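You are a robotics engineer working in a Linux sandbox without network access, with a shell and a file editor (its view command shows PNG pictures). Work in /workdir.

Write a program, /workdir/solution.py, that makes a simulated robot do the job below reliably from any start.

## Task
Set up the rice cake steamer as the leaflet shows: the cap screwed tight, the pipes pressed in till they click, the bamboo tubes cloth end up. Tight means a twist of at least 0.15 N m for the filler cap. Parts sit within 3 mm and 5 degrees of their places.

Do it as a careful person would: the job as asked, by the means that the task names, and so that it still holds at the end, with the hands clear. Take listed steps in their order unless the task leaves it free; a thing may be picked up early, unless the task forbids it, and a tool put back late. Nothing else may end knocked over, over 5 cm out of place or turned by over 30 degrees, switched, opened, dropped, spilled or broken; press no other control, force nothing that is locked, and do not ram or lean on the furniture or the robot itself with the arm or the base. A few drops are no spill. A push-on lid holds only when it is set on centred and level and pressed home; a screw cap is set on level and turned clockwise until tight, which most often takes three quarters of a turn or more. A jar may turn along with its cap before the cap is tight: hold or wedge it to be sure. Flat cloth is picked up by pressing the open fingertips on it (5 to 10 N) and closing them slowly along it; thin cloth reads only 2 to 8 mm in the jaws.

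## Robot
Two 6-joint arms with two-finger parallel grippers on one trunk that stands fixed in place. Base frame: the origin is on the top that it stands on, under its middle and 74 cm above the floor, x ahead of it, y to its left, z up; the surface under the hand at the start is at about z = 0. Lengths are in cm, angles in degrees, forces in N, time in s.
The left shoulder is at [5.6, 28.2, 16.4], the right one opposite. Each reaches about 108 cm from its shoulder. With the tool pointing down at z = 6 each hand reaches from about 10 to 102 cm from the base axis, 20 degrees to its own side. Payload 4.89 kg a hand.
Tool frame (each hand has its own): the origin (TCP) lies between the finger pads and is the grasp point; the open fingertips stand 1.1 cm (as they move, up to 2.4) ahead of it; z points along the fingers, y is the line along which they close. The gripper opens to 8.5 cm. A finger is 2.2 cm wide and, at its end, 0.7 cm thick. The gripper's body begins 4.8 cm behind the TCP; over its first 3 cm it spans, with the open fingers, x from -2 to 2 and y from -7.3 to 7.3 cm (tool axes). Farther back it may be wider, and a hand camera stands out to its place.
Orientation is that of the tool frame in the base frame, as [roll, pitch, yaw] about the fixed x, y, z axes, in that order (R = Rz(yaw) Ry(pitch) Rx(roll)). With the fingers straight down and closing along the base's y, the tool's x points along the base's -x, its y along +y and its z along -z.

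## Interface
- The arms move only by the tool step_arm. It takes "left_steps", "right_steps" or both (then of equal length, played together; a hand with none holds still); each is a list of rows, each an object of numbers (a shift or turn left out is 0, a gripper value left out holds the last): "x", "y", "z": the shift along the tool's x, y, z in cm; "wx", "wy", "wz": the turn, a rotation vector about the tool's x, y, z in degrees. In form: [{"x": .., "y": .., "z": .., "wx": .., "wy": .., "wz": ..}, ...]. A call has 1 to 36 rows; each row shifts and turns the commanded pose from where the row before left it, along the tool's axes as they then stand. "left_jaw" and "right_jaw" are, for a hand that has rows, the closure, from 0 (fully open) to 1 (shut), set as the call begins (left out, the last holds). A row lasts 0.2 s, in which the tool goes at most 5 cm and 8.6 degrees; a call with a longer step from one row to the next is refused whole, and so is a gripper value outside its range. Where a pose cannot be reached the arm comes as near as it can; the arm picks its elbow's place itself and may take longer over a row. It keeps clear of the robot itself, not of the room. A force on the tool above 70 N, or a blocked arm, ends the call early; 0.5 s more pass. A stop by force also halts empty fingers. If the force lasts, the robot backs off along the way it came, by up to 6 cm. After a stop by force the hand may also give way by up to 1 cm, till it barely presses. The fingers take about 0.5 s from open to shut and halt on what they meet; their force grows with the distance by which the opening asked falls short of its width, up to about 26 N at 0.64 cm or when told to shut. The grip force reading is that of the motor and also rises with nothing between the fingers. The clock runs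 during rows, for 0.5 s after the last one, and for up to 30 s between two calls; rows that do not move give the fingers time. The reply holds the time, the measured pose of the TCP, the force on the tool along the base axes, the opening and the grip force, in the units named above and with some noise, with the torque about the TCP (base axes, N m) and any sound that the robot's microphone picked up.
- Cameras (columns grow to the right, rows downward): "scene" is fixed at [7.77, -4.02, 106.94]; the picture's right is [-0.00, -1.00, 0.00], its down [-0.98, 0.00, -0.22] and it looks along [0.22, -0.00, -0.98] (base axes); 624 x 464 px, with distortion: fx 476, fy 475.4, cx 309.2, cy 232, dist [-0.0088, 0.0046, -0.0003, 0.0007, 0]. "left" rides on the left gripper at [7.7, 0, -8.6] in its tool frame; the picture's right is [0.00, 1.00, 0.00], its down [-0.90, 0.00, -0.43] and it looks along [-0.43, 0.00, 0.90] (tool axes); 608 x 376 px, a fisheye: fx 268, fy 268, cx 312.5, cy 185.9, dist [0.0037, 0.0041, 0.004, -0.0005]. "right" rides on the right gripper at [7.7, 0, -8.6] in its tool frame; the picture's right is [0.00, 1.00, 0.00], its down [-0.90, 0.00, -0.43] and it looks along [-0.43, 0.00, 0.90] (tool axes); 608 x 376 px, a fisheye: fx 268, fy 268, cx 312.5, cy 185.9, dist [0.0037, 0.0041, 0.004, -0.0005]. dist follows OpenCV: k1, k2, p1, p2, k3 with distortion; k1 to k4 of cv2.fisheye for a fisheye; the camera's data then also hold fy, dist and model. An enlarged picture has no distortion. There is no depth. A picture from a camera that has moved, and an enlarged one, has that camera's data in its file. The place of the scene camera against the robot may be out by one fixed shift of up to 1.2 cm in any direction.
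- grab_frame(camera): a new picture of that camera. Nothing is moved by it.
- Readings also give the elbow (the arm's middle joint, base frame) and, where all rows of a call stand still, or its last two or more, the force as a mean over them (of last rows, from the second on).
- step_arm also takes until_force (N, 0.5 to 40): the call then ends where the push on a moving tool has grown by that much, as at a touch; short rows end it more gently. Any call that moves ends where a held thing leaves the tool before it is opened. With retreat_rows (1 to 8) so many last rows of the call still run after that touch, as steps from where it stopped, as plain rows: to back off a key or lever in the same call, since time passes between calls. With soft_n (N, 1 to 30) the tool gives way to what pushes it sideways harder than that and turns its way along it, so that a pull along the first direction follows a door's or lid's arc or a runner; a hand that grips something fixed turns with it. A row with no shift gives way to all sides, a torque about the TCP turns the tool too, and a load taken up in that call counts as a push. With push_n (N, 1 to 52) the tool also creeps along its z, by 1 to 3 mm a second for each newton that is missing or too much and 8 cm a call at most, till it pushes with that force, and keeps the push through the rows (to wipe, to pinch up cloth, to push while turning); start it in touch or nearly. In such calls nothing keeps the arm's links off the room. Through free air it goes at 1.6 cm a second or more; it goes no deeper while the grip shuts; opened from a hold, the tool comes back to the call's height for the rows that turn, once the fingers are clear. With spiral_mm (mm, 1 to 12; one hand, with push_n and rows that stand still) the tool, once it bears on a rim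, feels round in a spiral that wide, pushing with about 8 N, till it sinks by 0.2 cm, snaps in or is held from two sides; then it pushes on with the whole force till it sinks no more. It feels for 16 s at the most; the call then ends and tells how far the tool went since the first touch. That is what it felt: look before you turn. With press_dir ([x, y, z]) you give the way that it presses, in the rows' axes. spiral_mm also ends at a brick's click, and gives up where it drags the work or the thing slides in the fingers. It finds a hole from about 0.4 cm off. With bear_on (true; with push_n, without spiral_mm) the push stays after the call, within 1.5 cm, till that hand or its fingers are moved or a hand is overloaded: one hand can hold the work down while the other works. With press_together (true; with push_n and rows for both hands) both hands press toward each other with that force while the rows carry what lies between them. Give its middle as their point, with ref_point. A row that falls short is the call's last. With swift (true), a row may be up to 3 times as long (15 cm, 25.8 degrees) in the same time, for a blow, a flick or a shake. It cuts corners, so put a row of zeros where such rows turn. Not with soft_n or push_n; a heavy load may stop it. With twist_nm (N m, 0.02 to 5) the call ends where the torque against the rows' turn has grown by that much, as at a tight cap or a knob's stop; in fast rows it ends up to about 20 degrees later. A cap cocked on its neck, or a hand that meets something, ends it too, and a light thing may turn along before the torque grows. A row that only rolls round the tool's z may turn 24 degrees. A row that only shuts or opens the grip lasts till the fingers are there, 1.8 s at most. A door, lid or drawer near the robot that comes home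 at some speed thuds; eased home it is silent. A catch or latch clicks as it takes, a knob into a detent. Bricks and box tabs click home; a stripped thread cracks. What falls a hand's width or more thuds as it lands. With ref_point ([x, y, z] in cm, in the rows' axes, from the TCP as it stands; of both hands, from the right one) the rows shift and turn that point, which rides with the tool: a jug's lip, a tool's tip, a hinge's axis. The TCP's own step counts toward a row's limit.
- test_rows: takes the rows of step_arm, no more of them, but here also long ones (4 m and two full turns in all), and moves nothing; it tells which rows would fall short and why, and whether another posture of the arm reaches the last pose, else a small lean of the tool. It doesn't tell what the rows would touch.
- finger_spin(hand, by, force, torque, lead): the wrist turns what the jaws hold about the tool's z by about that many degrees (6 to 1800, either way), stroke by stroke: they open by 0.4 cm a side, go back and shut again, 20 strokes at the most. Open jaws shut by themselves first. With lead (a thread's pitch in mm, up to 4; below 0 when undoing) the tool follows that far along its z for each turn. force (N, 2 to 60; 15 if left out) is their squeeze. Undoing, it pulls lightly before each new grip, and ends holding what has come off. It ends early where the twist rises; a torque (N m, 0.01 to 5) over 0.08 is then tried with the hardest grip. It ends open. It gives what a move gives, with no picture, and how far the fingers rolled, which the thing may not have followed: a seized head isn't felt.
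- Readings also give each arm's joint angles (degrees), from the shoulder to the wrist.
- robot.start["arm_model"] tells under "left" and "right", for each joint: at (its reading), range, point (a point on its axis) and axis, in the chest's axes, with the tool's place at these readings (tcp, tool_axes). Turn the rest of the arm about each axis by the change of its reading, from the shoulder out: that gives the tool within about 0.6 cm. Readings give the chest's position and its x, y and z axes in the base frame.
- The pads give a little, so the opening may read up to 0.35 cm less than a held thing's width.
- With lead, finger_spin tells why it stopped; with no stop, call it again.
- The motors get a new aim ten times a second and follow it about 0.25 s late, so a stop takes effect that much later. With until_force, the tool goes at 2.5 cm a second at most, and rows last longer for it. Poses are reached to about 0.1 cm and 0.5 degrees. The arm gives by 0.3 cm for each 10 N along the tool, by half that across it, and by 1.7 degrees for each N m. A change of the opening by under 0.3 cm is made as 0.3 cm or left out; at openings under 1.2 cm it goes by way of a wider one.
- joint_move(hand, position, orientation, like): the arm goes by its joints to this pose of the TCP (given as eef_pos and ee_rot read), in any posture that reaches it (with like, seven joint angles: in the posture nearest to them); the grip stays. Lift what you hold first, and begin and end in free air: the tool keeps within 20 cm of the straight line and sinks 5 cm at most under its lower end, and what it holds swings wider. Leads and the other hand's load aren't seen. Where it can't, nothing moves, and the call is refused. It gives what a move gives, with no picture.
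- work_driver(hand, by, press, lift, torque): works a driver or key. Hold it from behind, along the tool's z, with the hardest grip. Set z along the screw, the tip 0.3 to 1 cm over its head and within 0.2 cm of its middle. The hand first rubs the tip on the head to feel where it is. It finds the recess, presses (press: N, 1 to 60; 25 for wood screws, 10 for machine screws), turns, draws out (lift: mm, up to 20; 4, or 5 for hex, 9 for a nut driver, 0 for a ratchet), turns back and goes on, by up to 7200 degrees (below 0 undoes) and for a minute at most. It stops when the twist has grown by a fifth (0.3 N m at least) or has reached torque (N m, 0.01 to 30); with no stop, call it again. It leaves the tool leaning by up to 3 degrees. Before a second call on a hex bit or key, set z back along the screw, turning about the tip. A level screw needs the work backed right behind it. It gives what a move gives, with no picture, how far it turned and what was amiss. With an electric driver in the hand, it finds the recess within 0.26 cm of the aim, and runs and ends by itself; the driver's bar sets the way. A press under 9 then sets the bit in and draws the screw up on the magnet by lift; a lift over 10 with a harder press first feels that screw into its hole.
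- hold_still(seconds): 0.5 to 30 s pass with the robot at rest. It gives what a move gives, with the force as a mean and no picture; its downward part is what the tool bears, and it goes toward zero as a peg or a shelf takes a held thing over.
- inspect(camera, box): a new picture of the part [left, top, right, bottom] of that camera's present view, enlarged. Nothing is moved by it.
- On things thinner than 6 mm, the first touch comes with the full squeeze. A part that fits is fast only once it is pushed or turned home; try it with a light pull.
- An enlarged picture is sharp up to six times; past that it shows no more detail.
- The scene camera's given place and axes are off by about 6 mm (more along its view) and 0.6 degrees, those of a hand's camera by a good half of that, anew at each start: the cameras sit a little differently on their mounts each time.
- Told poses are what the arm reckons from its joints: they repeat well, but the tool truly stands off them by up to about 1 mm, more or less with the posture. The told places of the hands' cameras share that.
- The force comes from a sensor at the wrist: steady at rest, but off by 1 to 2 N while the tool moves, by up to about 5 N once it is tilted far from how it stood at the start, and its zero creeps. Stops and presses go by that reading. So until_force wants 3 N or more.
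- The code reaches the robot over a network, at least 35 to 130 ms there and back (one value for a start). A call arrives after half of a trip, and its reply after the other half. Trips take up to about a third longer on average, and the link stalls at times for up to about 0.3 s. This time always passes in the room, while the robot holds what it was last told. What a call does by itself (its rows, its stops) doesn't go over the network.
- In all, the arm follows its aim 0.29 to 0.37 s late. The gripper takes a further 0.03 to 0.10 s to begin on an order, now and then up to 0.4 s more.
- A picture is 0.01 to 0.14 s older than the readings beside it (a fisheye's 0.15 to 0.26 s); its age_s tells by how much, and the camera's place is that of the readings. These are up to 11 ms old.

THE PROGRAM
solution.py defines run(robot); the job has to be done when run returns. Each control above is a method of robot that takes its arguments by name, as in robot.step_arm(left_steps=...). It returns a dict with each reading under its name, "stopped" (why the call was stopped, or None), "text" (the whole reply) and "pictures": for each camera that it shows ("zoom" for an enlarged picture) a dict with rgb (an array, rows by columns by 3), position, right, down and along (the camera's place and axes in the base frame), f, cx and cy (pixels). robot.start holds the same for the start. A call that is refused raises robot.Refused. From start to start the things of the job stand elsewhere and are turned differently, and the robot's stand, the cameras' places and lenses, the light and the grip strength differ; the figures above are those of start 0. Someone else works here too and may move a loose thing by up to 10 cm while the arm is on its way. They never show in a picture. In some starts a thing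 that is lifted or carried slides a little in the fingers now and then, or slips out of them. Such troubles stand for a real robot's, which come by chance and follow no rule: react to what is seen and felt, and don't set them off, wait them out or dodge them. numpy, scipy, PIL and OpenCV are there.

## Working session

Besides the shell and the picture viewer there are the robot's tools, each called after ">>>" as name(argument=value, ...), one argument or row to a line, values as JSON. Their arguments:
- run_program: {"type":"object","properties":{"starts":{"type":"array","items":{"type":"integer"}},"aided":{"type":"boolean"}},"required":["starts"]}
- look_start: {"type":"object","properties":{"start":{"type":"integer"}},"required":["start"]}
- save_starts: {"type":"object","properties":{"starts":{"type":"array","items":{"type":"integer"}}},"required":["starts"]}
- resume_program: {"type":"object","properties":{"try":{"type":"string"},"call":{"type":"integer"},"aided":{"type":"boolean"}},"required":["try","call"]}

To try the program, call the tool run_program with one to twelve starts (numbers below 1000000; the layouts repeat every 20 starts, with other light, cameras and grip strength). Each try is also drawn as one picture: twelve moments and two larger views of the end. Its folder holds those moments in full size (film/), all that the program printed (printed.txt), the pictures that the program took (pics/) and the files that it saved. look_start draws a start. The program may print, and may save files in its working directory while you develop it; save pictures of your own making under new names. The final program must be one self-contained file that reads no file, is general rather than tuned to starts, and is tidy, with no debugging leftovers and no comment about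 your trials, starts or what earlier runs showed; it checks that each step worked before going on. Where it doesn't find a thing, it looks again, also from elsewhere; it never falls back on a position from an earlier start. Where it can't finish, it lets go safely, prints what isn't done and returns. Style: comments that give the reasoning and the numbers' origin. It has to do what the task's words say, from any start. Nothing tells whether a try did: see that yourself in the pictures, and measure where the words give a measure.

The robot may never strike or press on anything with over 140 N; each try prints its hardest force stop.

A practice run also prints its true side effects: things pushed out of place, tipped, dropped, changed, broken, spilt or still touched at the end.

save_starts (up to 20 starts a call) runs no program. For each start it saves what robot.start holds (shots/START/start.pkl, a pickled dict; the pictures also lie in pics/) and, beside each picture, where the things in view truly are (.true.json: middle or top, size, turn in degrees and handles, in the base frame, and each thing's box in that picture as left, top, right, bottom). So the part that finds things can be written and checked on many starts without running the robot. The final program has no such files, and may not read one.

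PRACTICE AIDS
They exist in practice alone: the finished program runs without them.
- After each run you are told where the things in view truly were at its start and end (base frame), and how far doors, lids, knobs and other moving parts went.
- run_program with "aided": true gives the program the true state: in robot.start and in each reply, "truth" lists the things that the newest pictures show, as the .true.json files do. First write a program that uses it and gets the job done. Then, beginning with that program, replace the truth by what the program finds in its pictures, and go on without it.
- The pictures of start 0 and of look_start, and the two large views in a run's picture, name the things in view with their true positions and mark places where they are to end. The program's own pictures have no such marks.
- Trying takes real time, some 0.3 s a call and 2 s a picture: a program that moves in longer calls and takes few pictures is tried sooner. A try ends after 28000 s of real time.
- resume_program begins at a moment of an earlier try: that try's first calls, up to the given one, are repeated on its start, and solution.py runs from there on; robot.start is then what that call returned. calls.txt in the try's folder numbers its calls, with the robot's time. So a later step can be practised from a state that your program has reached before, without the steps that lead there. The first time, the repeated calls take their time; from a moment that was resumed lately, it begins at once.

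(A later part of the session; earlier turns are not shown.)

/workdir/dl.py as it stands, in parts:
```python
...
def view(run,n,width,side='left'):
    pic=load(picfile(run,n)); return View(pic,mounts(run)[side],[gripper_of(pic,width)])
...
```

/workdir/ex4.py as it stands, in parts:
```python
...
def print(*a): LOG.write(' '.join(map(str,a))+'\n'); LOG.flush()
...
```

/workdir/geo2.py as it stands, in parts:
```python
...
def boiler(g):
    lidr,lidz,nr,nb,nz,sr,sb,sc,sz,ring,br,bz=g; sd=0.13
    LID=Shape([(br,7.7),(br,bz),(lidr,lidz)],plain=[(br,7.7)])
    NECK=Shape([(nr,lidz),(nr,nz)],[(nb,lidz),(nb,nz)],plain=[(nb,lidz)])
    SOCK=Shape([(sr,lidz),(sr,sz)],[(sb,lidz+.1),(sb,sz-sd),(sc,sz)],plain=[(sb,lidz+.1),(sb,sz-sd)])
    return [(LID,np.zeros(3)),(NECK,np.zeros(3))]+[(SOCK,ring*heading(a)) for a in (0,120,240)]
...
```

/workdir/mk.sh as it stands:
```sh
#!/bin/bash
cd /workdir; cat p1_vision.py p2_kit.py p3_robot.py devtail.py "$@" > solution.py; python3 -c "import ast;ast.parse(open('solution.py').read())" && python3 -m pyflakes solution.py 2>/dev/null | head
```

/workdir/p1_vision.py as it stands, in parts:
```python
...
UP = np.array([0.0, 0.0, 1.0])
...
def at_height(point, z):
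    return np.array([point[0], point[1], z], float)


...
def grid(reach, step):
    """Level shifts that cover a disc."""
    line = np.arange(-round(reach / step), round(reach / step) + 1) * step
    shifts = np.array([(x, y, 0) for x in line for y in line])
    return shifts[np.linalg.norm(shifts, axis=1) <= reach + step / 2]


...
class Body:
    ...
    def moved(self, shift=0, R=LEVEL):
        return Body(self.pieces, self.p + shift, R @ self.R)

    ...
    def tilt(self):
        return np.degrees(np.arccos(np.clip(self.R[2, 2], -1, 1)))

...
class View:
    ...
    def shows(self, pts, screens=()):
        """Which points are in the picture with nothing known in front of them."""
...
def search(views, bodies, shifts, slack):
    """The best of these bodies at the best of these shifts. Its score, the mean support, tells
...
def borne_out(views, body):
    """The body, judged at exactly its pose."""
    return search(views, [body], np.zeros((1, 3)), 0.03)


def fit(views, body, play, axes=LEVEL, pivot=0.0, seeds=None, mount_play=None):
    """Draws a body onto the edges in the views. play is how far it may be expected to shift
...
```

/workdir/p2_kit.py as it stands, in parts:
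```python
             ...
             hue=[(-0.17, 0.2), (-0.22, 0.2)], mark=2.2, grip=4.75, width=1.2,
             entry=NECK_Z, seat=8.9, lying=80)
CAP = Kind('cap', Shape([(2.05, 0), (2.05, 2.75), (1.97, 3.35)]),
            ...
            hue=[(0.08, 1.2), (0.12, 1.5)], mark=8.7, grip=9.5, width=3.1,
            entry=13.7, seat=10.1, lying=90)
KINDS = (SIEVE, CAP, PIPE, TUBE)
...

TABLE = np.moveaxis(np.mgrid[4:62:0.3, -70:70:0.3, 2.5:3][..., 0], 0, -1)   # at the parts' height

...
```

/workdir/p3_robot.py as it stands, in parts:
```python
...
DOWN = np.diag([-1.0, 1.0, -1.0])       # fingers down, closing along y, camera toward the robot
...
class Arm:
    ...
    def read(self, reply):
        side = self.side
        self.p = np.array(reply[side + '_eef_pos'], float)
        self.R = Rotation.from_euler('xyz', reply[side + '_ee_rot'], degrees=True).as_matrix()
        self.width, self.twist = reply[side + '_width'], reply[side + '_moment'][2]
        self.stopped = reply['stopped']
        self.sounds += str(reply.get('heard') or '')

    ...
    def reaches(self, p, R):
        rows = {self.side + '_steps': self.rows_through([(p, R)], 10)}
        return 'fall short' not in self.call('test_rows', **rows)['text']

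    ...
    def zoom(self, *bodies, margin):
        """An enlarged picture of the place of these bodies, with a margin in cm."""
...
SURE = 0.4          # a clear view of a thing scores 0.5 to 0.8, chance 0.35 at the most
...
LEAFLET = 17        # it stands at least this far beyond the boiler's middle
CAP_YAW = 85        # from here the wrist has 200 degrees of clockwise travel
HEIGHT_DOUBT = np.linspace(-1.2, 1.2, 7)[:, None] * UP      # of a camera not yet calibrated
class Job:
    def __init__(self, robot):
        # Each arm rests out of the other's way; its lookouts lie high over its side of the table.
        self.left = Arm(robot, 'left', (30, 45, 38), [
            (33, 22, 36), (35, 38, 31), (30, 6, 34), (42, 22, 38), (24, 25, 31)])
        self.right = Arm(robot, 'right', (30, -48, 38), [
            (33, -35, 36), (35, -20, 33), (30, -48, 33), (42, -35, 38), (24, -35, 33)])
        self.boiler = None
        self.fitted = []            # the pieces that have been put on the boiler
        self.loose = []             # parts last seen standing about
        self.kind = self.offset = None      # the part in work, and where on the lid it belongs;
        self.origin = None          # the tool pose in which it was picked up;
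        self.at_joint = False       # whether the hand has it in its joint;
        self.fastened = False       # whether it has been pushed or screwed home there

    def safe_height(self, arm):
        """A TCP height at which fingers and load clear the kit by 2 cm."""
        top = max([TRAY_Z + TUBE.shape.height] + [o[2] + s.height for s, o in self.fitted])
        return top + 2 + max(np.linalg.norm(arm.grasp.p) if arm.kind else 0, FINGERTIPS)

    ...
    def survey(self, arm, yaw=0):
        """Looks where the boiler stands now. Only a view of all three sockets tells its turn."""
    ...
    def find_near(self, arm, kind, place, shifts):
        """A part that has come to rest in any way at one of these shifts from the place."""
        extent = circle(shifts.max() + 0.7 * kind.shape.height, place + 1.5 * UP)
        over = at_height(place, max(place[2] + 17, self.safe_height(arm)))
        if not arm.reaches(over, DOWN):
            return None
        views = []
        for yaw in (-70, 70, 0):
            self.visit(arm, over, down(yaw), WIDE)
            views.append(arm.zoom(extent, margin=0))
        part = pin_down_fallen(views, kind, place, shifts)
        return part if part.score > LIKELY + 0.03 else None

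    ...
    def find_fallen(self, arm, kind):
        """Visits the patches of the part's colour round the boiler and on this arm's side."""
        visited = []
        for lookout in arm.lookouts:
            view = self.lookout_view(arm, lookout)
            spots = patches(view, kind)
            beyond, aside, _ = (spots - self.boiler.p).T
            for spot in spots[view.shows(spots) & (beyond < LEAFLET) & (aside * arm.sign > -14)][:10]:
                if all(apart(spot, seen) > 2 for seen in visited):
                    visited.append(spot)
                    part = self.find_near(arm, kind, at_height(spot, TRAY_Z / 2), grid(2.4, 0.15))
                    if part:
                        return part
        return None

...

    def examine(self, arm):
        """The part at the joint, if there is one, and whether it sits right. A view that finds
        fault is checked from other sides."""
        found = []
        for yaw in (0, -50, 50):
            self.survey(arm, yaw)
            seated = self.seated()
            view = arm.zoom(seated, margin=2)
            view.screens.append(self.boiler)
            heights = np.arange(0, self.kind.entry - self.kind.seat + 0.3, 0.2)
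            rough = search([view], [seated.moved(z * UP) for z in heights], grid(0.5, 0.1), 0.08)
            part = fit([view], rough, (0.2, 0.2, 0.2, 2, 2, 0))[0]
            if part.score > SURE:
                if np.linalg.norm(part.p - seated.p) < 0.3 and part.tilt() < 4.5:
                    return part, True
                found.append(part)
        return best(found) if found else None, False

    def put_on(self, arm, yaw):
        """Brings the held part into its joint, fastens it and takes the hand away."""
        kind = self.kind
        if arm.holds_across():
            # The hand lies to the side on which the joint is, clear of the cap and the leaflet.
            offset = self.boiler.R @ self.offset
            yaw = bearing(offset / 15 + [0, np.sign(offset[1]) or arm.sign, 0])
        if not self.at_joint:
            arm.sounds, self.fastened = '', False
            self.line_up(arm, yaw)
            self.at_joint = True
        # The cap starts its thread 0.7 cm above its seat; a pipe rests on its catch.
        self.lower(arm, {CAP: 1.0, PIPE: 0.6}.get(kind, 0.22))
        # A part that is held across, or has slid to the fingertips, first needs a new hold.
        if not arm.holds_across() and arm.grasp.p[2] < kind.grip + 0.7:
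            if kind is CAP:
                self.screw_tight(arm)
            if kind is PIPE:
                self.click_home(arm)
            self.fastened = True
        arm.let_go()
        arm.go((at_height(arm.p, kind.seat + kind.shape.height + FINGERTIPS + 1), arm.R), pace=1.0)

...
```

```bash
cd /workdir && for s in 1 2 3 5 6; do echo == $s; grep -a -v "   step\|calibrate\|survey\|look_at_held\|pin_down_fallen\|pin_down_boiler\|in install\|in pick\|back_off" runs/031_start$s/log.txt | awk '/DROP/{f=1} f' | cut -c1-190 | head -19; done
```

```text
== 1
[41] DROP sieve [31.09 -9.82  7.52]
[47]   fit 1 examine from sc 0.48 p [ 29.29 -12.62  10.72] tilt 1.3 sc 0.38 ev 32 sieve err [-0.12 -3.46  2.42] ttilt 80 tfoot 7.7 tyaw -52.0
[50]   fit 1 examine from sc 0.50 p [ 29.59 -12.23  10.3 ] tilt 0.6 sc 0.40 ev 34 sieve err [ 0.21 -3.03  2.  ] ttilt 80 tfoot 7.7 tyaw -52.0
[53]   fit 1 examine from sc 0.30 p [ 29.61 -12.11   8.95] tilt 1.3 sc 0.29 ev 15 sieve err [ 0.22 -2.87  0.65] ttilt 80 tfoot 7.7 tyaw -52.0
[53] examine sieve right False p [ 29.59 -12.23  10.3 ] tilt 0.6 sc 0.40 ev 34 sieve err [ 0.21 -3.03  2.  ] ttilt 80 tfoot 7.7 tyaw -52.0
[55]   fit 1 pin_down from sc 0.32 p [ 29.   -12.49  10.28] tilt 0.7 sc 0.24 ev 6 sieve err [-0.38 -3.28  1.98] ttilt 80 tfoot 7.7 tyaw -52.0
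[60]   fit 1 examine from sc 0.48 p [ 29.46 -12.57  10.25] tilt 0.8 sc 0.38 ev 30 sieve err [ 0.07 -3.39  1.95] ttilt 80 tfoot 7.7 tyaw -52.0
[63]   fit 1 examine from sc 0.49 p [ 29.61 -11.95  10.54] tilt 2.0 sc 0.41 ev 39 sieve err [ 0.25 -2.79  2.24] ttilt 80 tfoot 7.7 tyaw -52.0
[66]   fit 1 examine from sc 0.29 p [ 29.57 -12.1    8.92] tilt 1.2 sc 0.29 ev 15 sieve err [ 0.19 -2.87  0.62] ttilt 80 tfoot 7.7 tyaw -52.0
[66] examine sieve right False p [ 29.61 -11.95  10.54] tilt 2.0 sc 0.41 ev 39 sieve err [ 0.25 -2.79  2.24] ttilt 80 tfoot 7.7 tyaw -52.0
[68]   fit 1 pin_down from sc 0.25 p [ 29.   -12.52  10.49] tilt 1.9 sc 0.24 ev 7 sieve err [-0.36 -3.36  2.19] ttilt 80 tfoot 7.7 tyaw -52.0
[73]   fit 1 examine from sc 0.48 p [ 29.31 -12.6   10.68] tilt 1.3 sc 0.38 ev 32 sieve err [-0.1  -3.44  2.38] ttilt 80 tfoot 7.7 tyaw -52.0
[76]   fit 1 examine from sc 0.50 p [ 29.61 -12.24  10.31] tilt 0.8 sc 0.40 ev 34 sieve err [ 0.23 -3.03  2.01] ttilt 80 tfoot 7.7 tyaw -52.0
[79]   fit 1 examine from sc 0.30 p [ 29.59 -12.16   8.93] tilt 1.3 sc 0.30 ev 17 sieve err [ 0.2  -2.92  0.63] ttilt 80 tfoot 7.7 tyaw -52.0
[79] examine sieve right False p [ 29.61 -12.24  10.31] tilt 0.8 sc 0.40 ev 34 sieve err [ 0.23 -3.03  2.01] ttilt 80 tfoot 7.7 tyaw -52.0
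[81]   fit 1 pin_down from sc 0.33 p [ 29.05 -12.74  10.26] tilt 0.8 sc 0.28 ev 14 sieve err [-0.33 -3.53  1.96] ttilt 80 tfoot 7.7 tyaw -52.0
[86]   fit 1 examine from sc 0.49 p [ 29.31 -12.63  10.73] tilt 1.5 sc 0.38 ev 32 sieve err [-0.1  -3.47  2.43] ttilt 80 tfoot 7.7 tyaw -52.0
[89]   fit 1 examine from sc 0.50 p [ 29.61 -11.97  10.53] tilt 1.8 sc 0.42 ev 39 sieve err [ 0.25 -2.81  2.23] ttilt 80 tfoot 7.7 tyaw -52.0
[92]   fit 1 examine from sc 0.30 p [ 29.59 -12.12   8.91] tilt 1.5 sc 0.29 ev 15 sieve err [ 0.21 -2.87  0.6 ] ttilt 80 tfoot 7.7 tyaw -52.0
== 2
[52] DROP sieve [39.65 20.99  7.68]
[58]   fit 1 examine from sc 0.52 p [35.63  1.91  9.21] tilt 1.3 sc 0.42 ev 39 sieve err [ -0.23 -22.59   9.01] ttilt 80 tfoot -0.4 tyaw -130.0
[61]   fit 1 examine from sc 0.47 p [35.86  2.38  9.1 ] tilt 1.1 sc 0.38 ev 32 sieve err [ -0.05 -22.15   8.9 ] ttilt 80 tfoot -0.4 tyaw -130.0
[64]   fit 1 examine from sc 0.32 p [36.17  2.1   8.93] tilt 2.7 sc 0.28 ev 14 sieve err [  0.27 -22.32   8.72] ttilt 80 tfoot -0.4 tyaw -130.0
[64] examine sieve right False p [35.63  1.91  9.21] tilt 1.3 sc 0.42 ev 39 sieve err [ -0.23 -22.59   9.01] ttilt 80 tfoot -0.4 tyaw -130.0
[68]   fit 1 pin_down from sc 0.34 p [35.9   1.9   9.16] tilt 1.3 sc 0.43 ev 38 sieve err [  0.04 -22.6    8.96] ttilt 80 tfoot -0.4 tyaw -130.0
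[72]   fit 1 pin_down from sc 0.30 p [35.88  1.93  9.12] tilt 1.2 sc 0.38 ev 30 sieve err [  0.02 -22.57   8.92] ttilt 80 tfoot -0.4 tyaw -130.0
[78]   fit 1 examine from sc 0.51 p [35.61  1.95  9.18] tilt 1.1 sc 0.41 ev 38 sieve err [ -0.25 -22.56   8.98] ttilt 80 tfoot -0.4 tyaw -130.0
[81]   fit 1 examine from sc 0.46 p [35.89  2.41  9.03] tilt 1.4 sc 0.37 ev 30 sieve err [ -0.04 -22.13   8.83] ttilt 80 tfoot -0.4 tyaw -130.0
[84]   fit 1 examine from sc 0.31 p [36.15  1.43  8.92] tilt 1.3 sc 0.21 ev 2 sieve err [  0.27 -23.1    8.72] ttilt 80 tfoot -0.4 tyaw -130.0
[84] examine sieve right False p [35.61  1.95  9.18] tilt 1.1 sc 0.41 ev 38 sieve err [ -0.25 -22.56   8.98] ttilt 80 tfoot -0.4 tyaw -130.0
[88]   fit 1 pin_down from sc 0.33 p [35.91  1.91  9.15] tilt 1.1 sc 0.42 ev 37 sieve err [  0.04 -22.59   8.95] ttilt 80 tfoot -0.4 tyaw -130.0
[92]   fit 1 pin_down from sc 0.30 p [35.9   1.93  9.12] tilt 1.1 sc 0.38 ev 29 sieve err [  0.04 -22.57   8.92] ttilt 80 tfoot -0.4 tyaw -130.0
[98]   fit 1 examine from sc 0.52 p [35.63  1.89  9.27] tilt 1.2 sc 0.42 ev 39 sieve err [ -0.24 -22.6    9.07] ttilt 80 tfoot -0.4 tyaw -130.0
[101]   fit 1 examine from sc 0.47 p [35.86  2.41  9.09] tilt 0.9 sc 0.37 ev 30 sieve err [ -0.05 -22.12   8.89] ttilt 80 tfoot -0.4 tyaw -130.0
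[104]   fit 1 examine from sc 0.32 p [36.13  2.12  8.92] tilt 2.5 sc 0.28 ev 13 sieve err [  0.24 -22.3    8.72] ttilt 80 tfoot -0.4 tyaw -130.0
[104] examine sieve right False p [35.63  1.89  9.27] tilt 1.2 sc 0.42 ev 39 sieve err [ -0.24 -22.6    9.07] ttilt 80 tfoot -0.4 tyaw -130.0
[108]   fit 1 pin_down from sc 0.33 p [36.03  1.85  9.12] tilt 1.6 sc 0.41 ev 34 sieve err [  0.17 -22.64   8.92] ttilt 80 tfoot -0.4 tyaw -130.0
[112]   fit 1 pin_down from sc 0.32 p [36.08  1.85  8.91] tilt 1.8 sc 0.41 ev 35 sieve err [  0.23 -22.64   8.71] ttilt 80 tfoot -0.4 tyaw -130.0
== 3
[41] DROP sieve [31.54  0.19  7.57]
[47]   fit 1 examine from sc 0.49 p [32.15 -8.31 11.  ] tilt 1.0 sc 0.42 ev 39 sieve err [14.44  0.62 11.2 ] ttilt 80 tfoot -1.0 tyaw -14.0
[50]   fit 1 examine from sc 0.48 p [32.51 -7.56 10.69] tilt 1.2 sc 0.41 ev 37 sieve err [14.82  1.31 10.89] ttilt 80 tfoot -1.0 tyaw -14.0
[53]   fit 1 examine from sc 0.33 p [32.44 -7.82  8.96] tilt 2.3 sc 0.28 ev 14 sieve err [14.75  1.14  9.16] ttilt 80 tfoot -1.0 tyaw -14.0
[53] examine sieve right False p [32.15 -8.31 11.  ] tilt 1.0 sc 0.42 ev 39 sieve err [14.44  0.62 11.2 ] ttilt 80 tfoot -1.0 tyaw -14.0
[55]   fit 1 pin_down from sc 0.10 p [31.44 -8.62 11.01] tilt 1.0 sc 0.06 ev -25 sieve err [13.73  0.31 11.21] ttilt 80 tfoot -1.0 tyaw -14.0
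[66]   fit 1 examine from sc 0.50 p [ 35.83 -11.79   9.29] tilt 2.1 sc 0.40 ev 36 sieve err [18.18 -2.93  9.49] ttilt 80 tfoot -1.0 tyaw -14.0
[69]   fit 1 examine from sc 0.48 p [ 36.09 -11.39   9.06] tilt 1.1 sc 0.35 ev 26 sieve err [18.4  -2.52  9.26] ttilt 80 tfoot -1.0 tyaw -14.0
[72]   fit 1 examine from sc 0.35 p [ 36.33 -11.62   8.94] tilt 1.3 sc 0.29 ev 16 sieve err [18.64 -2.68  9.14] ttilt 80 tfoot -1.0 tyaw -14.0
[72] examine sieve right False p [ 35.83 -11.79   9.29] tilt 2.1 sc 0.40 ev 36 sieve err [18.18 -2.93  9.49] ttilt 80 tfoot -1.0 tyaw -14.0
[76]   fit 1 pin_down from sc 0.30 p [ 36.11 -11.83   9.24] tilt 2.2 sc 0.40 ev 33 sieve err [18.47 -2.97  9.44] ttilt 80 tfoot -1.0 tyaw -14.0
[80]   fit 1 pin_down from sc 0.31 p [ 36.11 -11.81   9.14] tilt 1.8 sc 0.37 ev 27 sieve err [18.45 -2.94  9.34] ttilt 80 tfoot -1.0 tyaw -14.0
[88]   fit 1 examine from sc 0.51 p [ 35.81 -11.82   9.25] tilt 2.1 sc 0.41 ev 37 sieve err [18.16 -2.96  9.45] ttilt 80 tfoot -1.0 tyaw -14.0
[91]   fit 1 examine from sc 0.48 p [ 36.09 -11.35   9.06] tilt 1.3 sc 0.35 ev 27 sieve err [18.4  -2.49  9.26] ttilt 80 tfoot -1.0 tyaw -14.0
[94]   fit 1 examine from sc 0.33 p [ 36.33 -11.62   8.92] tilt 1.9 sc 0.30 ev 16 sieve err [18.65 -2.67  9.12] ttilt 80 tfoot -1.0 tyaw -14.0
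[94] examine sieve right False p [ 35.81 -11.82   9.25] tilt 2.1 sc 0.41 ev 37 sieve err [18.16 -2.96  9.45] ttilt 80 tfoot -1.0 tyaw -14.0
[98]   fit 1 pin_down from sc 0.31 p [ 36.12 -11.81   9.2 ] tilt 1.9 sc 0.40 ev 33 sieve err [18.46 -2.94  9.4 ] ttilt 80 tfoot -1.0 tyaw -14.0
[102]   fit 1 pin_down from sc 0.30 p [ 36.27 -11.86   8.99] tilt 2.5 sc 0.39 ev 31 sieve err [18.64 -3.    9.18] ttilt 80 tfoot -1.0 tyaw -14.0
[110]   fit 1 examine from sc 0.51 p [ 35.82 -11.79   9.25] tilt 2.0 sc 0.41 ev 37 sieve err [18.16 -2.93  9.45] ttilt 80 tfoot -1.0 tyaw -14.0
== 5
[41] DROP sieve [34.88  3.81  7.59]
[47]   fit 1 examine from sc 0.50 p [35.08  2.31  9.22] tilt 1.0 sc 0.41 ev 37 sieve err [ 3.8  -2.56  0.72] ttilt 0 tfoot 8.5 tyaw -119.0
[50]   fit 1 examine from sc 0.43 p [35.63  2.74 10.5 ] tilt 1.8 sc 0.38 ev 32 sieve err [ 4.37 -2.19  2.  ] ttilt 0 tfoot 8.5 tyaw -119.0
[53]   fit 1 examine from sc 0.30 p [35.54  2.21  9.08] tilt 3.3 sc 0.34 ev 24 sieve err [ 4.29 -2.61  0.58] ttilt 0 tfoot 8.5 tyaw -119.0
[53] examine sieve right False p [35.08  2.31  9.22] tilt 1.0 sc 0.41 ev 37 sieve err [ 3.8  -2.56  0.72] ttilt 0 tfoot 8.5 tyaw -119.0
[57]   fit 1 pin_down from sc 0.31 p [34.63  2.22  9.2 ] tilt 1.0 sc 0.18 ev -3 sieve err [ 3.35 -2.65  0.7 ] ttilt 0 tfoot 8.5 tyaw -119.0
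[62]   fit 1 examine from sc 0.51 p [35.08  2.33  9.2 ] tilt 1.0 sc 0.41 ev 37 sieve err [ 3.81 -2.55  0.7 ] ttilt 0 tfoot 8.5 tyaw -119.0
[65]   fit 1 examine from sc 0.43 p [35.66  2.73 10.49] tilt 0.9 sc 0.38 ev 32 sieve err [ 4.39 -2.17  1.99] ttilt 0 tfoot 8.5 tyaw -119.0
[68]   fit 1 examine from sc 0.31 p [35.58  2.3   8.92] tilt 2.5 sc 0.35 ev 25 sieve err [ 4.32 -2.54  0.42] ttilt 0 tfoot 8.5 tyaw -119.0
[68] examine sieve right False p [35.08  2.33  9.2 ] tilt 1.0 sc 0.41 ev 37 sieve err [ 3.81 -2.55  0.7 ] ttilt 0 tfoot 8.5 tyaw -119.0
[72]   fit 1 pin_down from sc 0.30 p [34.61  2.25  9.18] tilt 1.0 sc 0.17 ev -5 sieve err [ 3.33 -2.63  0.68] ttilt 0 tfoot 8.5 tyaw -119.0
[77]   fit 1 examine from sc 0.50 p [35.09  2.33  9.19] tilt 1.1 sc 0.40 ev 36 sieve err [ 3.8  -2.55  0.69] ttilt 0 tfoot 8.5 tyaw -119.0
[80]   fit 1 examine from sc 0.44 p [35.34  2.8   9.02] tilt 0.3 sc 0.36 ev 28 sieve err [ 4.04 -2.1   0.52] ttilt 0 tfoot 8.5 tyaw -119.0
[83]   fit 1 examine from sc 0.31 p [35.58  2.29  8.88] tilt 2.3 sc 0.35 ev 24 sieve err [ 4.32 -2.55  0.38] ttilt 0 tfoot 8.5 tyaw -119.0
[83] examine sieve right False p [35.09  2.33  9.19] tilt 1.1 sc 0.40 ev 36 sieve err [ 3.8  -2.55  0.69] ttilt 0 tfoot 8.5 tyaw -119.0
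[87]   fit 1 pin_down from sc 0.31 p [35.45  2.29  9.11] tilt 1.0 sc 0.40 ev 33 sieve err [ 4.16 -2.58  0.61] ttilt 0 tfoot 8.5 tyaw -119.0
[91]   fit 1 pin_down from sc 0.30 p [35.48  2.29  9.05] tilt 1.0 sc 0.37 ev 28 sieve err [ 4.19 -2.59  0.55] ttilt 0 tfoot 8.5 tyaw -119.0
[99]   fit 1 examine from sc 0.49 p [35.53  2.35  9.39] tilt 1.4 sc 0.49 ev 48 sieve err [ 4.19 -2.54  0.89] ttilt 0 tfoot 8.5 tyaw -119.0
[102]   fit 1 examine from sc 0.43 p [35.68  2.72 10.44] tilt 1.9 sc 0.37 ev 29 sieve err [ 4.43 -2.15  1.94] ttilt 0 tfoot 8.5 tyaw -119.0
== 6
[41] DROP sieve [32.15 -4.23  7.6 ]
[47]   fit 1 examine from sc 0.49 p [31.49 -8.67 11.18] tilt 0.8 sc 0.42 ev 38 sieve err [ -2.04 -10.46   4.68] ttilt 100 tfoot 5.8 tyaw 73.0
[50]   fit 1 examine from sc 0.48 p [31.87 -7.95 10.67] tilt 1.5 sc 0.39 ev 34 sieve err [-1.61 -9.79  4.17] ttilt 100 tfoot 5.8 tyaw 73.0
[53]   fit 1 examine from sc 0.32 p [31.71 -8.84  8.9 ] tilt 2.8 sc 0.21 ev 2 sieve err [ -1.72 -10.69   2.4 ] ttilt 100 tfoot 5.8 tyaw 73.0
[53] examine sieve right False p [31.49 -8.67 11.18] tilt 0.8 sc 0.42 ev 38 sieve err [ -2.04 -10.46   4.68] ttilt 100 tfoot 5.8 tyaw 73.0
[55]   fit 1 pin_down from sc 0.28 p [30.76 -8.63 11.12] tilt 1.0 sc 0.24 ev 7 sieve err [ -2.76 -10.42   4.62] ttilt 100 tfoot 5.8 tyaw 73.0
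[60]   fit 1 examine from sc 0.49 p [31.47 -8.68 11.13] tilt 0.6 sc 0.41 ev 36 sieve err [ -2.05 -10.48   4.63] ttilt 100 tfoot 5.8 tyaw 73.0
[63]   fit 1 examine from sc 0.48 p [31.86 -7.97 10.69] tilt 1.6 sc 0.40 ev 36 sieve err [-1.61 -9.81  4.19] ttilt 100 tfoot 5.8 tyaw 73.0
[66]   fit 1 examine from sc 0.32 p [31.84 -8.22  8.91] tilt 2.7 sc 0.27 ev 12 sieve err [-1.66 -9.94  2.41] ttilt 100 tfoot 5.8 tyaw 73.0
[66] examine sieve right False p [31.47 -8.68 11.13] tilt 0.6 sc 0.41 ev 36 sieve err [ -2.05 -10.48   4.63] ttilt 100 tfoot 5.8 tyaw 73.0
[68]   fit 1 pin_down from sc 0.27 p [30.73 -8.63 11.06] tilt 0.7 sc 0.22 ev 4 sieve err [ -2.8  -10.43   4.56] ttilt 100 tfoot 5.8 tyaw 73.0
[73]   fit 1 examine from sc 0.49 p [31.48 -8.68 11.16] tilt 0.6 sc 0.42 ev 38 sieve err [ -2.04 -10.47   4.66] ttilt 100 tfoot 5.8 tyaw 73.0
[76]   fit 1 examine from sc 0.48 p [31.88 -7.93 10.8 ] tilt 1.1 sc 0.39 ev 35 sieve err [-1.59 -9.75  4.3 ] ttilt 100 tfoot 5.8 tyaw 73.0
[79]   fit 1 examine from sc 0.32 p [31.85 -8.23  8.92] tilt 2.7 sc 0.27 ev 12 sieve err [-1.65 -9.95  2.42] ttilt 100 tfoot 5.8 tyaw 73.0
[79] examine sieve right False p [31.48 -8.68 11.16] tilt 0.6 sc 0.42 ev 38 sieve err [ -2.04 -10.47   4.66] ttilt 100 tfoot 5.8 tyaw 73.0
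[81]   fit 1 pin_down from sc 0.27 p [30.73 -8.63 11.08] tilt 0.6 sc 0.24 ev 7 sieve err [ -2.79 -10.41   4.58] ttilt 100 tfoot 5.8 tyaw 73.0
[86]   fit 1 examine from sc 0.49 p [31.56 -8.63 10.73] tilt 0.4 sc 0.38 ev 32 sieve err [ -1.93 -10.44   4.23] ttilt 100 tfoot 5.8 tyaw 73.0
[89]   fit 1 examine from sc 0.49 p [31.84 -7.92 10.89] tilt 1.5 sc 0.40 ev 35 sieve err [-1.65 -9.76  4.39] ttilt 100 tfoot 5.8 tyaw 73.0
[92]   fit 1 examine from sc 0.32 p [31.82 -8.23  8.94] tilt 2.9 sc 0.29 ev 15 sieve err [-1.67 -9.94  2.44] ttilt 100 tfoot 5.8 tyaw 73.0
```

```bash
cd /workdir && cat runs/01[5-8]_start*/log.txt | grep -a "fit 1 examine" | python3 -c "
import sys,re,collections,numpy as np
D=collections.defaultdict(list)
for l in sys.stdin:
    m=re.search(r'tilt (\S+) sc (\S+) ev \S+ (\w+) err \[(.*?)\]',l)
    if m:
        e=np.array(m.group(4).split(),float)
        if np.linalg.norm(e)<0.6: D[m.group(3)].append([float(m.group(2)),float(m.group(1)),*e])
for k,v in D.items():
    v=np.array(v); print(k,len(v),'score',np.percentile(v[:,0],[0,2,10,50]).round(2),'tilt',np.percentile(v[:,1],[50,95,100]).round(1),'z err',np.percentile(v[:,4],[0,5,50,95,100]).round(2))
"; grep -a -v "  fit \|   step\|calibrate\|survey\|look_at_held" runs/031_start6/log.txt | tail -22 | cut -c1-200;  grep -a "step" runs/031_start6/log.txt | tail -12 | cut -c1-250
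```

```text
sieve 26 score [0.63 0.64 0.66 0.68] tilt [0.3 0.5 0.6] z err [-0.17 -0.14 -0.08  0.    0.01]
cap 15 score [0.53 0.53 0.53 0.55] tilt [1.1 1.3 1.3] z err [-0.09 -0.08 -0.04  0.03  0.03]
pipe 47 score [0.65 0.66 0.67 0.72] tilt [0.3 0.9 1. ] z err [-0.26 -0.22 -0.11  0.1   0.17]
tube 45 score [0.56 0.56 0.57 0.64] tilt [0.5 0.8 0.8] z err [0.08 0.09 0.15 0.19 0.2 ]
[191] find_near (None, (array([17.5, 58.4,  0.2]),))
[192] find_near (None, (array([ 22.3, -22. ,   0.2]),))
[193] find_near (None, (array([19.9, 38. ,  0.2]),))
[194] find_near (None, (array([ 13.6, -22. ,   0.2]),))
[195] find_near (None, (array([ 12.4, -20.2,   0.2]),))
[196] find_near (None, (array([ 9.1, -9.4,  0.2]),))
[203] find_near (None, (array([27.7,  1.1,  0.2]),))
[204] find_near (None, (array([ 13.3, -16.6,   0.2]),))
[205] find_near (None, (array([  7.3, -13.3,   0.2]),))
[208] find_near (None, (array([10. , 58.7,  0.2]),))
[209] find_near (None, (array([14.2, 64.7,  0.2]),))
[216] find_near (None, (array([35.5,  1.4,  0.2]),))
[223] find_near (None, (array([26.5, 64.4,  0.2]),))
[224] find_near (None, (array([10.3, 51.5,  0.2]),))
[225] find_near (None, (array([11.2, 38.3,  0.2]),))
[230] TROUBLE in find_near the left hand fell short of [16. 59. 17.]
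[230] TROUBLE in pick the left hand fell short of [16. 59. 17.]
[230] TROUBLE in install the left hand fell short of [16. 59. 17.]
[232] back_off False
[234] TROUBLE in examine the left hand fell short of [32. -8. 30.]
[234] TROUBLE in install the left hand fell short of [32. -8. 30.]
[236] back_off False
[220]    step l 21 {'left_jaw': 0.0} [26.5, 64.36, 17.21] [179.9, 0.1, -110.4] F [-0.3, 0.0, -0.5] Mz 0.0 w 8.48 0.0 
[222]    step l 12 {'left_jaw': 0.0} [26.51, 64.36, 17.19] [180.0, 0.1, -179.7] F [0.7, 0.4, -0.8] Mz 0.01 w 8.48 0.2 
[227]    step l 12 {'left_jaw': 0.0} [15.69, 59.31, 17.24] [-179.9, 0.2, 109.9] F [0.0, 0.9, -1.1] Mz 0.01 w 8.48 0.0 
[229]    step l 21 {'left_jaw': 0.0} [15.69, 59.31, 17.22] [-179.8, -0.2, 173.5] F [0.6, 0.4, -1.0] Mz 0.0 w 8.48 0.1 
[230]    step l 12 {'left_jaw': 0.0} [15.69, 59.31, 17.23] [-179.8, -0.2, 173.4] F [0.8, 0.6, -0.7] Mz 0.0 w 8.48 0.0 
[231]    step l 4 {'left_jaw': 0.0} [15.69, 59.31, 17.23] [-179.8, -0.2, 173.4] F [0.6, 0.6, -0.8] Mz -0.01 w 8.48 0.1 
[232]    step l 3 {} [15.69, 59.31, 17.23] [-179.8, -0.2, 173.4] F [0.4, 0.6, -0.8] Mz -0.01 w 8.48 0.1 
[233]    step l 31 {'left_jaw': 0.0} [24.71, 21.79, 29.65] [179.5, 0.2, 177.0] F [0.2, 0.4, -1.2] Mz 0.02 w 8.48 0.1 ['the left upper arm leant on something, up to 65 N', 'hardest press of base, trunk or arm so far: 42 N', 'stops so far: 1', 'stopped
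[234]    step l 2 {} [24.72, 21.78, 29.64] [179.6, 0.2, 176.9] F [0.4, 0.8, -1.1] Mz 0.01 w 8.48 0.1 ['the left upper arm leant on something, up to 13 N', 'hardest press of base, trunk or arm so far: 42 N', 'stops so far: 1']
[235]    step l 4 {'left_jaw': 0.0} [24.72, 21.78, 29.64] [179.6, 0.2, 176.9] F [0.4, 0.5, -1.3] Mz 0.01 w 8.48 0.0 ['the left upper arm leant on something, up to 12 N', 'hardest press of base, trunk or arm so far: 42 N', 'stops so far: 1']
[236]    step l 3 {} [24.72, 21.78, 29.64] [179.6, 0.2, 176.9] F [0.3, 0.8, -1.1] Mz 0.01 w 8.48 0.0 ['the left upper arm leant on something, up to 12 N', 'hardest press of base, trunk or arm so far: 42 N', 'stops so far: 1']
[237]    step l 13 {'left_jaw': 0.0} [29.92, 45.04, 37.96] [179.9, -0.1, -179.7] F [-0.2, 0.3, -0.8] Mz 0.01 w 8.48 0.1 ['the left upper arm leant on something, up to 12 N', 'hardest press of base, trunk or arm so far: 42 N', 'stops so far: 1']
```

```bash
cd /workdir && ls runs/031_start6/film | tail -4; tail -7 runs/031_start6/calls.txt; grep -a "^\[233\]" runs/031_start6/log.txt | cut -c1-500; cat runs/*/log.txt | grep -a -c "leant on"; grep -a -l "leant on" runs/*/log.txt
```

```text
08_241s.png
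09_293s.png
10_367s.png
11_428s.png
231 414.9 s step_arm
232 416.3 s step_arm
233 420.9 s step_arm
234 422.0 s step_arm
235 423.5 s step_arm
236 424.8 s step_arm
237 428.1 s step_arm
[233]    step l 31 {'left_jaw': 0.0} [24.71, 21.79, 29.65] [179.5, 0.2, 177.0] F [0.2, 0.4, -1.2] Mz 0.02 w 8.48 0.1 ['the left upper arm leant on something, up to 65 N', 'hardest press of base, trunk or arm so far: 42 N', 'stops so far: 1', 'stopped in row 21 (left hand): the arm was blocked (upper arm on somet']
5
runs/031_start6/log.txt
```

View /workdir/runs/031_start6/film.png

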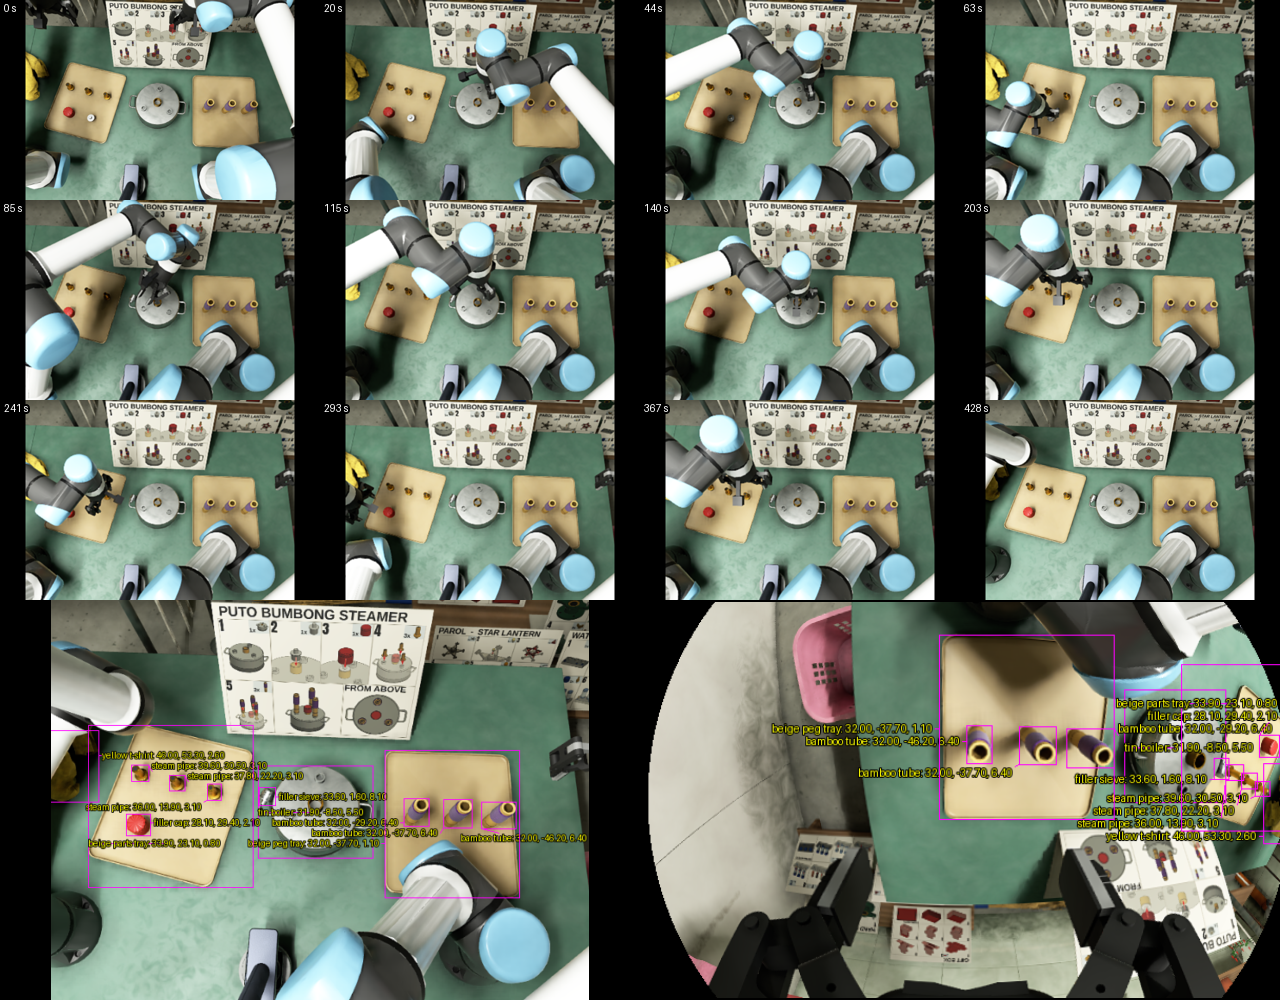

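```bash
cd /workdir && cat runs/01[5-8]_start*/log.txt | grep -a "\] examine" | python3 -c "
import sys,re,collections,numpy as np
D=collections.defaultdict(list)
for l in sys.stdin:
    m=re.search(r'examine (\w+) right (\w+) p \[(.*?)\]',l)
    if m: D[m.group(1)].append(float(m.group(3).split()[2]))
for k,v in D.items(): print(k,len(v),np.percentile(v,[0,5,50,95,100]).round(2))
"
python3 - <<'E'
s=open('p3_robot.py').read()
a=s.index("    def examine(self"); b=s.index("    def put_on(")
s=s[:a]+'''    def examine(self, arm):
        """The part at the joint, if there is one, and whether it sits right. In a single picture
        the empty joint's rims can pass for it, so more are added while anything is amiss."""
        views = []
        for yaw in (0, -50, 50):
            self.survey(arm, yaw)
            seated = self.seated()
            views.append(arm.zoom(seated, margin=2))
            views[-1].screens.append(self.boiler)
            heights = np.arange(0, self.kind.entry - self.kind.seat + 0.3, 0.2)
            rough = search(views, [seated.moved(z * UP) for z in heights], grid(0.5, 0.1), 0.08)
            part = borne_out(views, fit(views, rough, (0.2, 0.2, 0.2, 2, 2, 0))[0])
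            if part.score > SURE + 0.06 and part.tilt() < 4.5:
                if np.linalg.norm(part.p - seated.p) < 0.3:
                    return part, True
        return part if part.score > SURE else None, False

'''+s[b:]
s=s.replace('''        over = at_height(place, max(place[2] + 17, self.safe_height(arm)))
        if not arm.reaches(over, DOWN):
            return None
''','''        over = (max(place[0], NEAREST), place[1], max(place[2] + 17, self.safe_height(arm)))
''')
s=s.replace('''            beyond, aside, _ = (spots - self.boiler.p).T
            for spot in spots[view.shows(spots) & (beyond < LEAFLET) & (aside * arm.sign > -14)][:10]:
''','''            x, y, _ = spots.T
            ours = (x < self.boiler.p[0] + LEAFLET) & ((y - self.boiler.p[1]) * arm.sign > -12)
            for spot in spots[view.shows(spots) & ours & (np.abs(y) < 50)][:10]:
''')
s=s.replace("CAP_YAW = 85 ","NEAREST = 28        # at a smaller x the hand would pass too close to its arm's base\nCAP_YAW = 85 ")
s=s.replace("(24, 25, 31)","(26, 25, 31)").replace("(24, -35, 33)","(27, -33, 33)")
open('p3_robot.py','w').write(s)
s=open('p2_kit.py').read()
s=s.replace("np.mgrid[4:62:0.3","np.mgrid[8:62:0.3")
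open('p2_kit.py','w').write(s)
E
./mk.sh ex11.py; for s in 1 2 3 5; do grep -a -A1 DROP runs/031_start$s/log.txt | cut -c1-50; done
```

```text
sieve 26 [8.73 8.76 8.82 8.91 8.91]
cap 15 [9.83 9.84 9.89 9.95 9.96]
pipe 45 [8.39 8.43 8.55 8.76 8.82]
tube 45 [10.21 10.22 10.27 10.32 10.32]
[41] DROP sieve [31.09 -9.82  7.52]
[42]    step l 4 {'left_jaw': 1.0} [31.04, -9.8, 1
[52] DROP sieve [39.65 20.99  7.68]
[53]    step l 4 {'left_jaw': 1.0} [39.68, 21.09, 
[41] DROP sieve [31.54  0.19  7.57]
[42]    step l 4 {'left_jaw': 1.0} [31.52, 0.17, 1
[41] DROP sieve [34.88  3.81  7.59]
[42]    step l 4 {'left_jaw': 1.0} [34.85, 3.81, 1
```

```bash
cd /workdir && cat runs/01[7-8]_start*/log.txt | grep -a "\] compare" | python3 -c "
import sys,re,collections,numpy as np
D=collections.defaultdict(list)
for l in sys.stdin:
    m=re.search(r'compare (\w+) \[(.*?)\]',l); e=np.array(m.group(2).split(),float)
    if e[2]<1.5: D[m.group(1)].append(e[2])
for k,v in D.items(): print(k,len(v),np.percentile(v,[0,5,50,95,100]).round(2))
"; sed -i 's/entry=NECK_Z, seat=8.9/entry=NECK_Z, seat=8.85/; s/entry=13.7, seat=10.1/entry=13.7, seat=10.2/' p2_kit.py; ./mk.sh ex11.py
```

```text
sieve 15 [-0.07 -0.06 -0.01  0.07  0.13]
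cap 15 [0.58 0.61 0.66 0.69 0.69]
pipe 49 [0.   0.03 0.09 0.84 0.98]
tube 48 [-0.26 -0.09  0.06  0.24  0.28]
```

>>> resume_program(
  try="031_start1",
  call=0,
  aided=true,
)

```text
refused: call: 1 to 110 in that try
```

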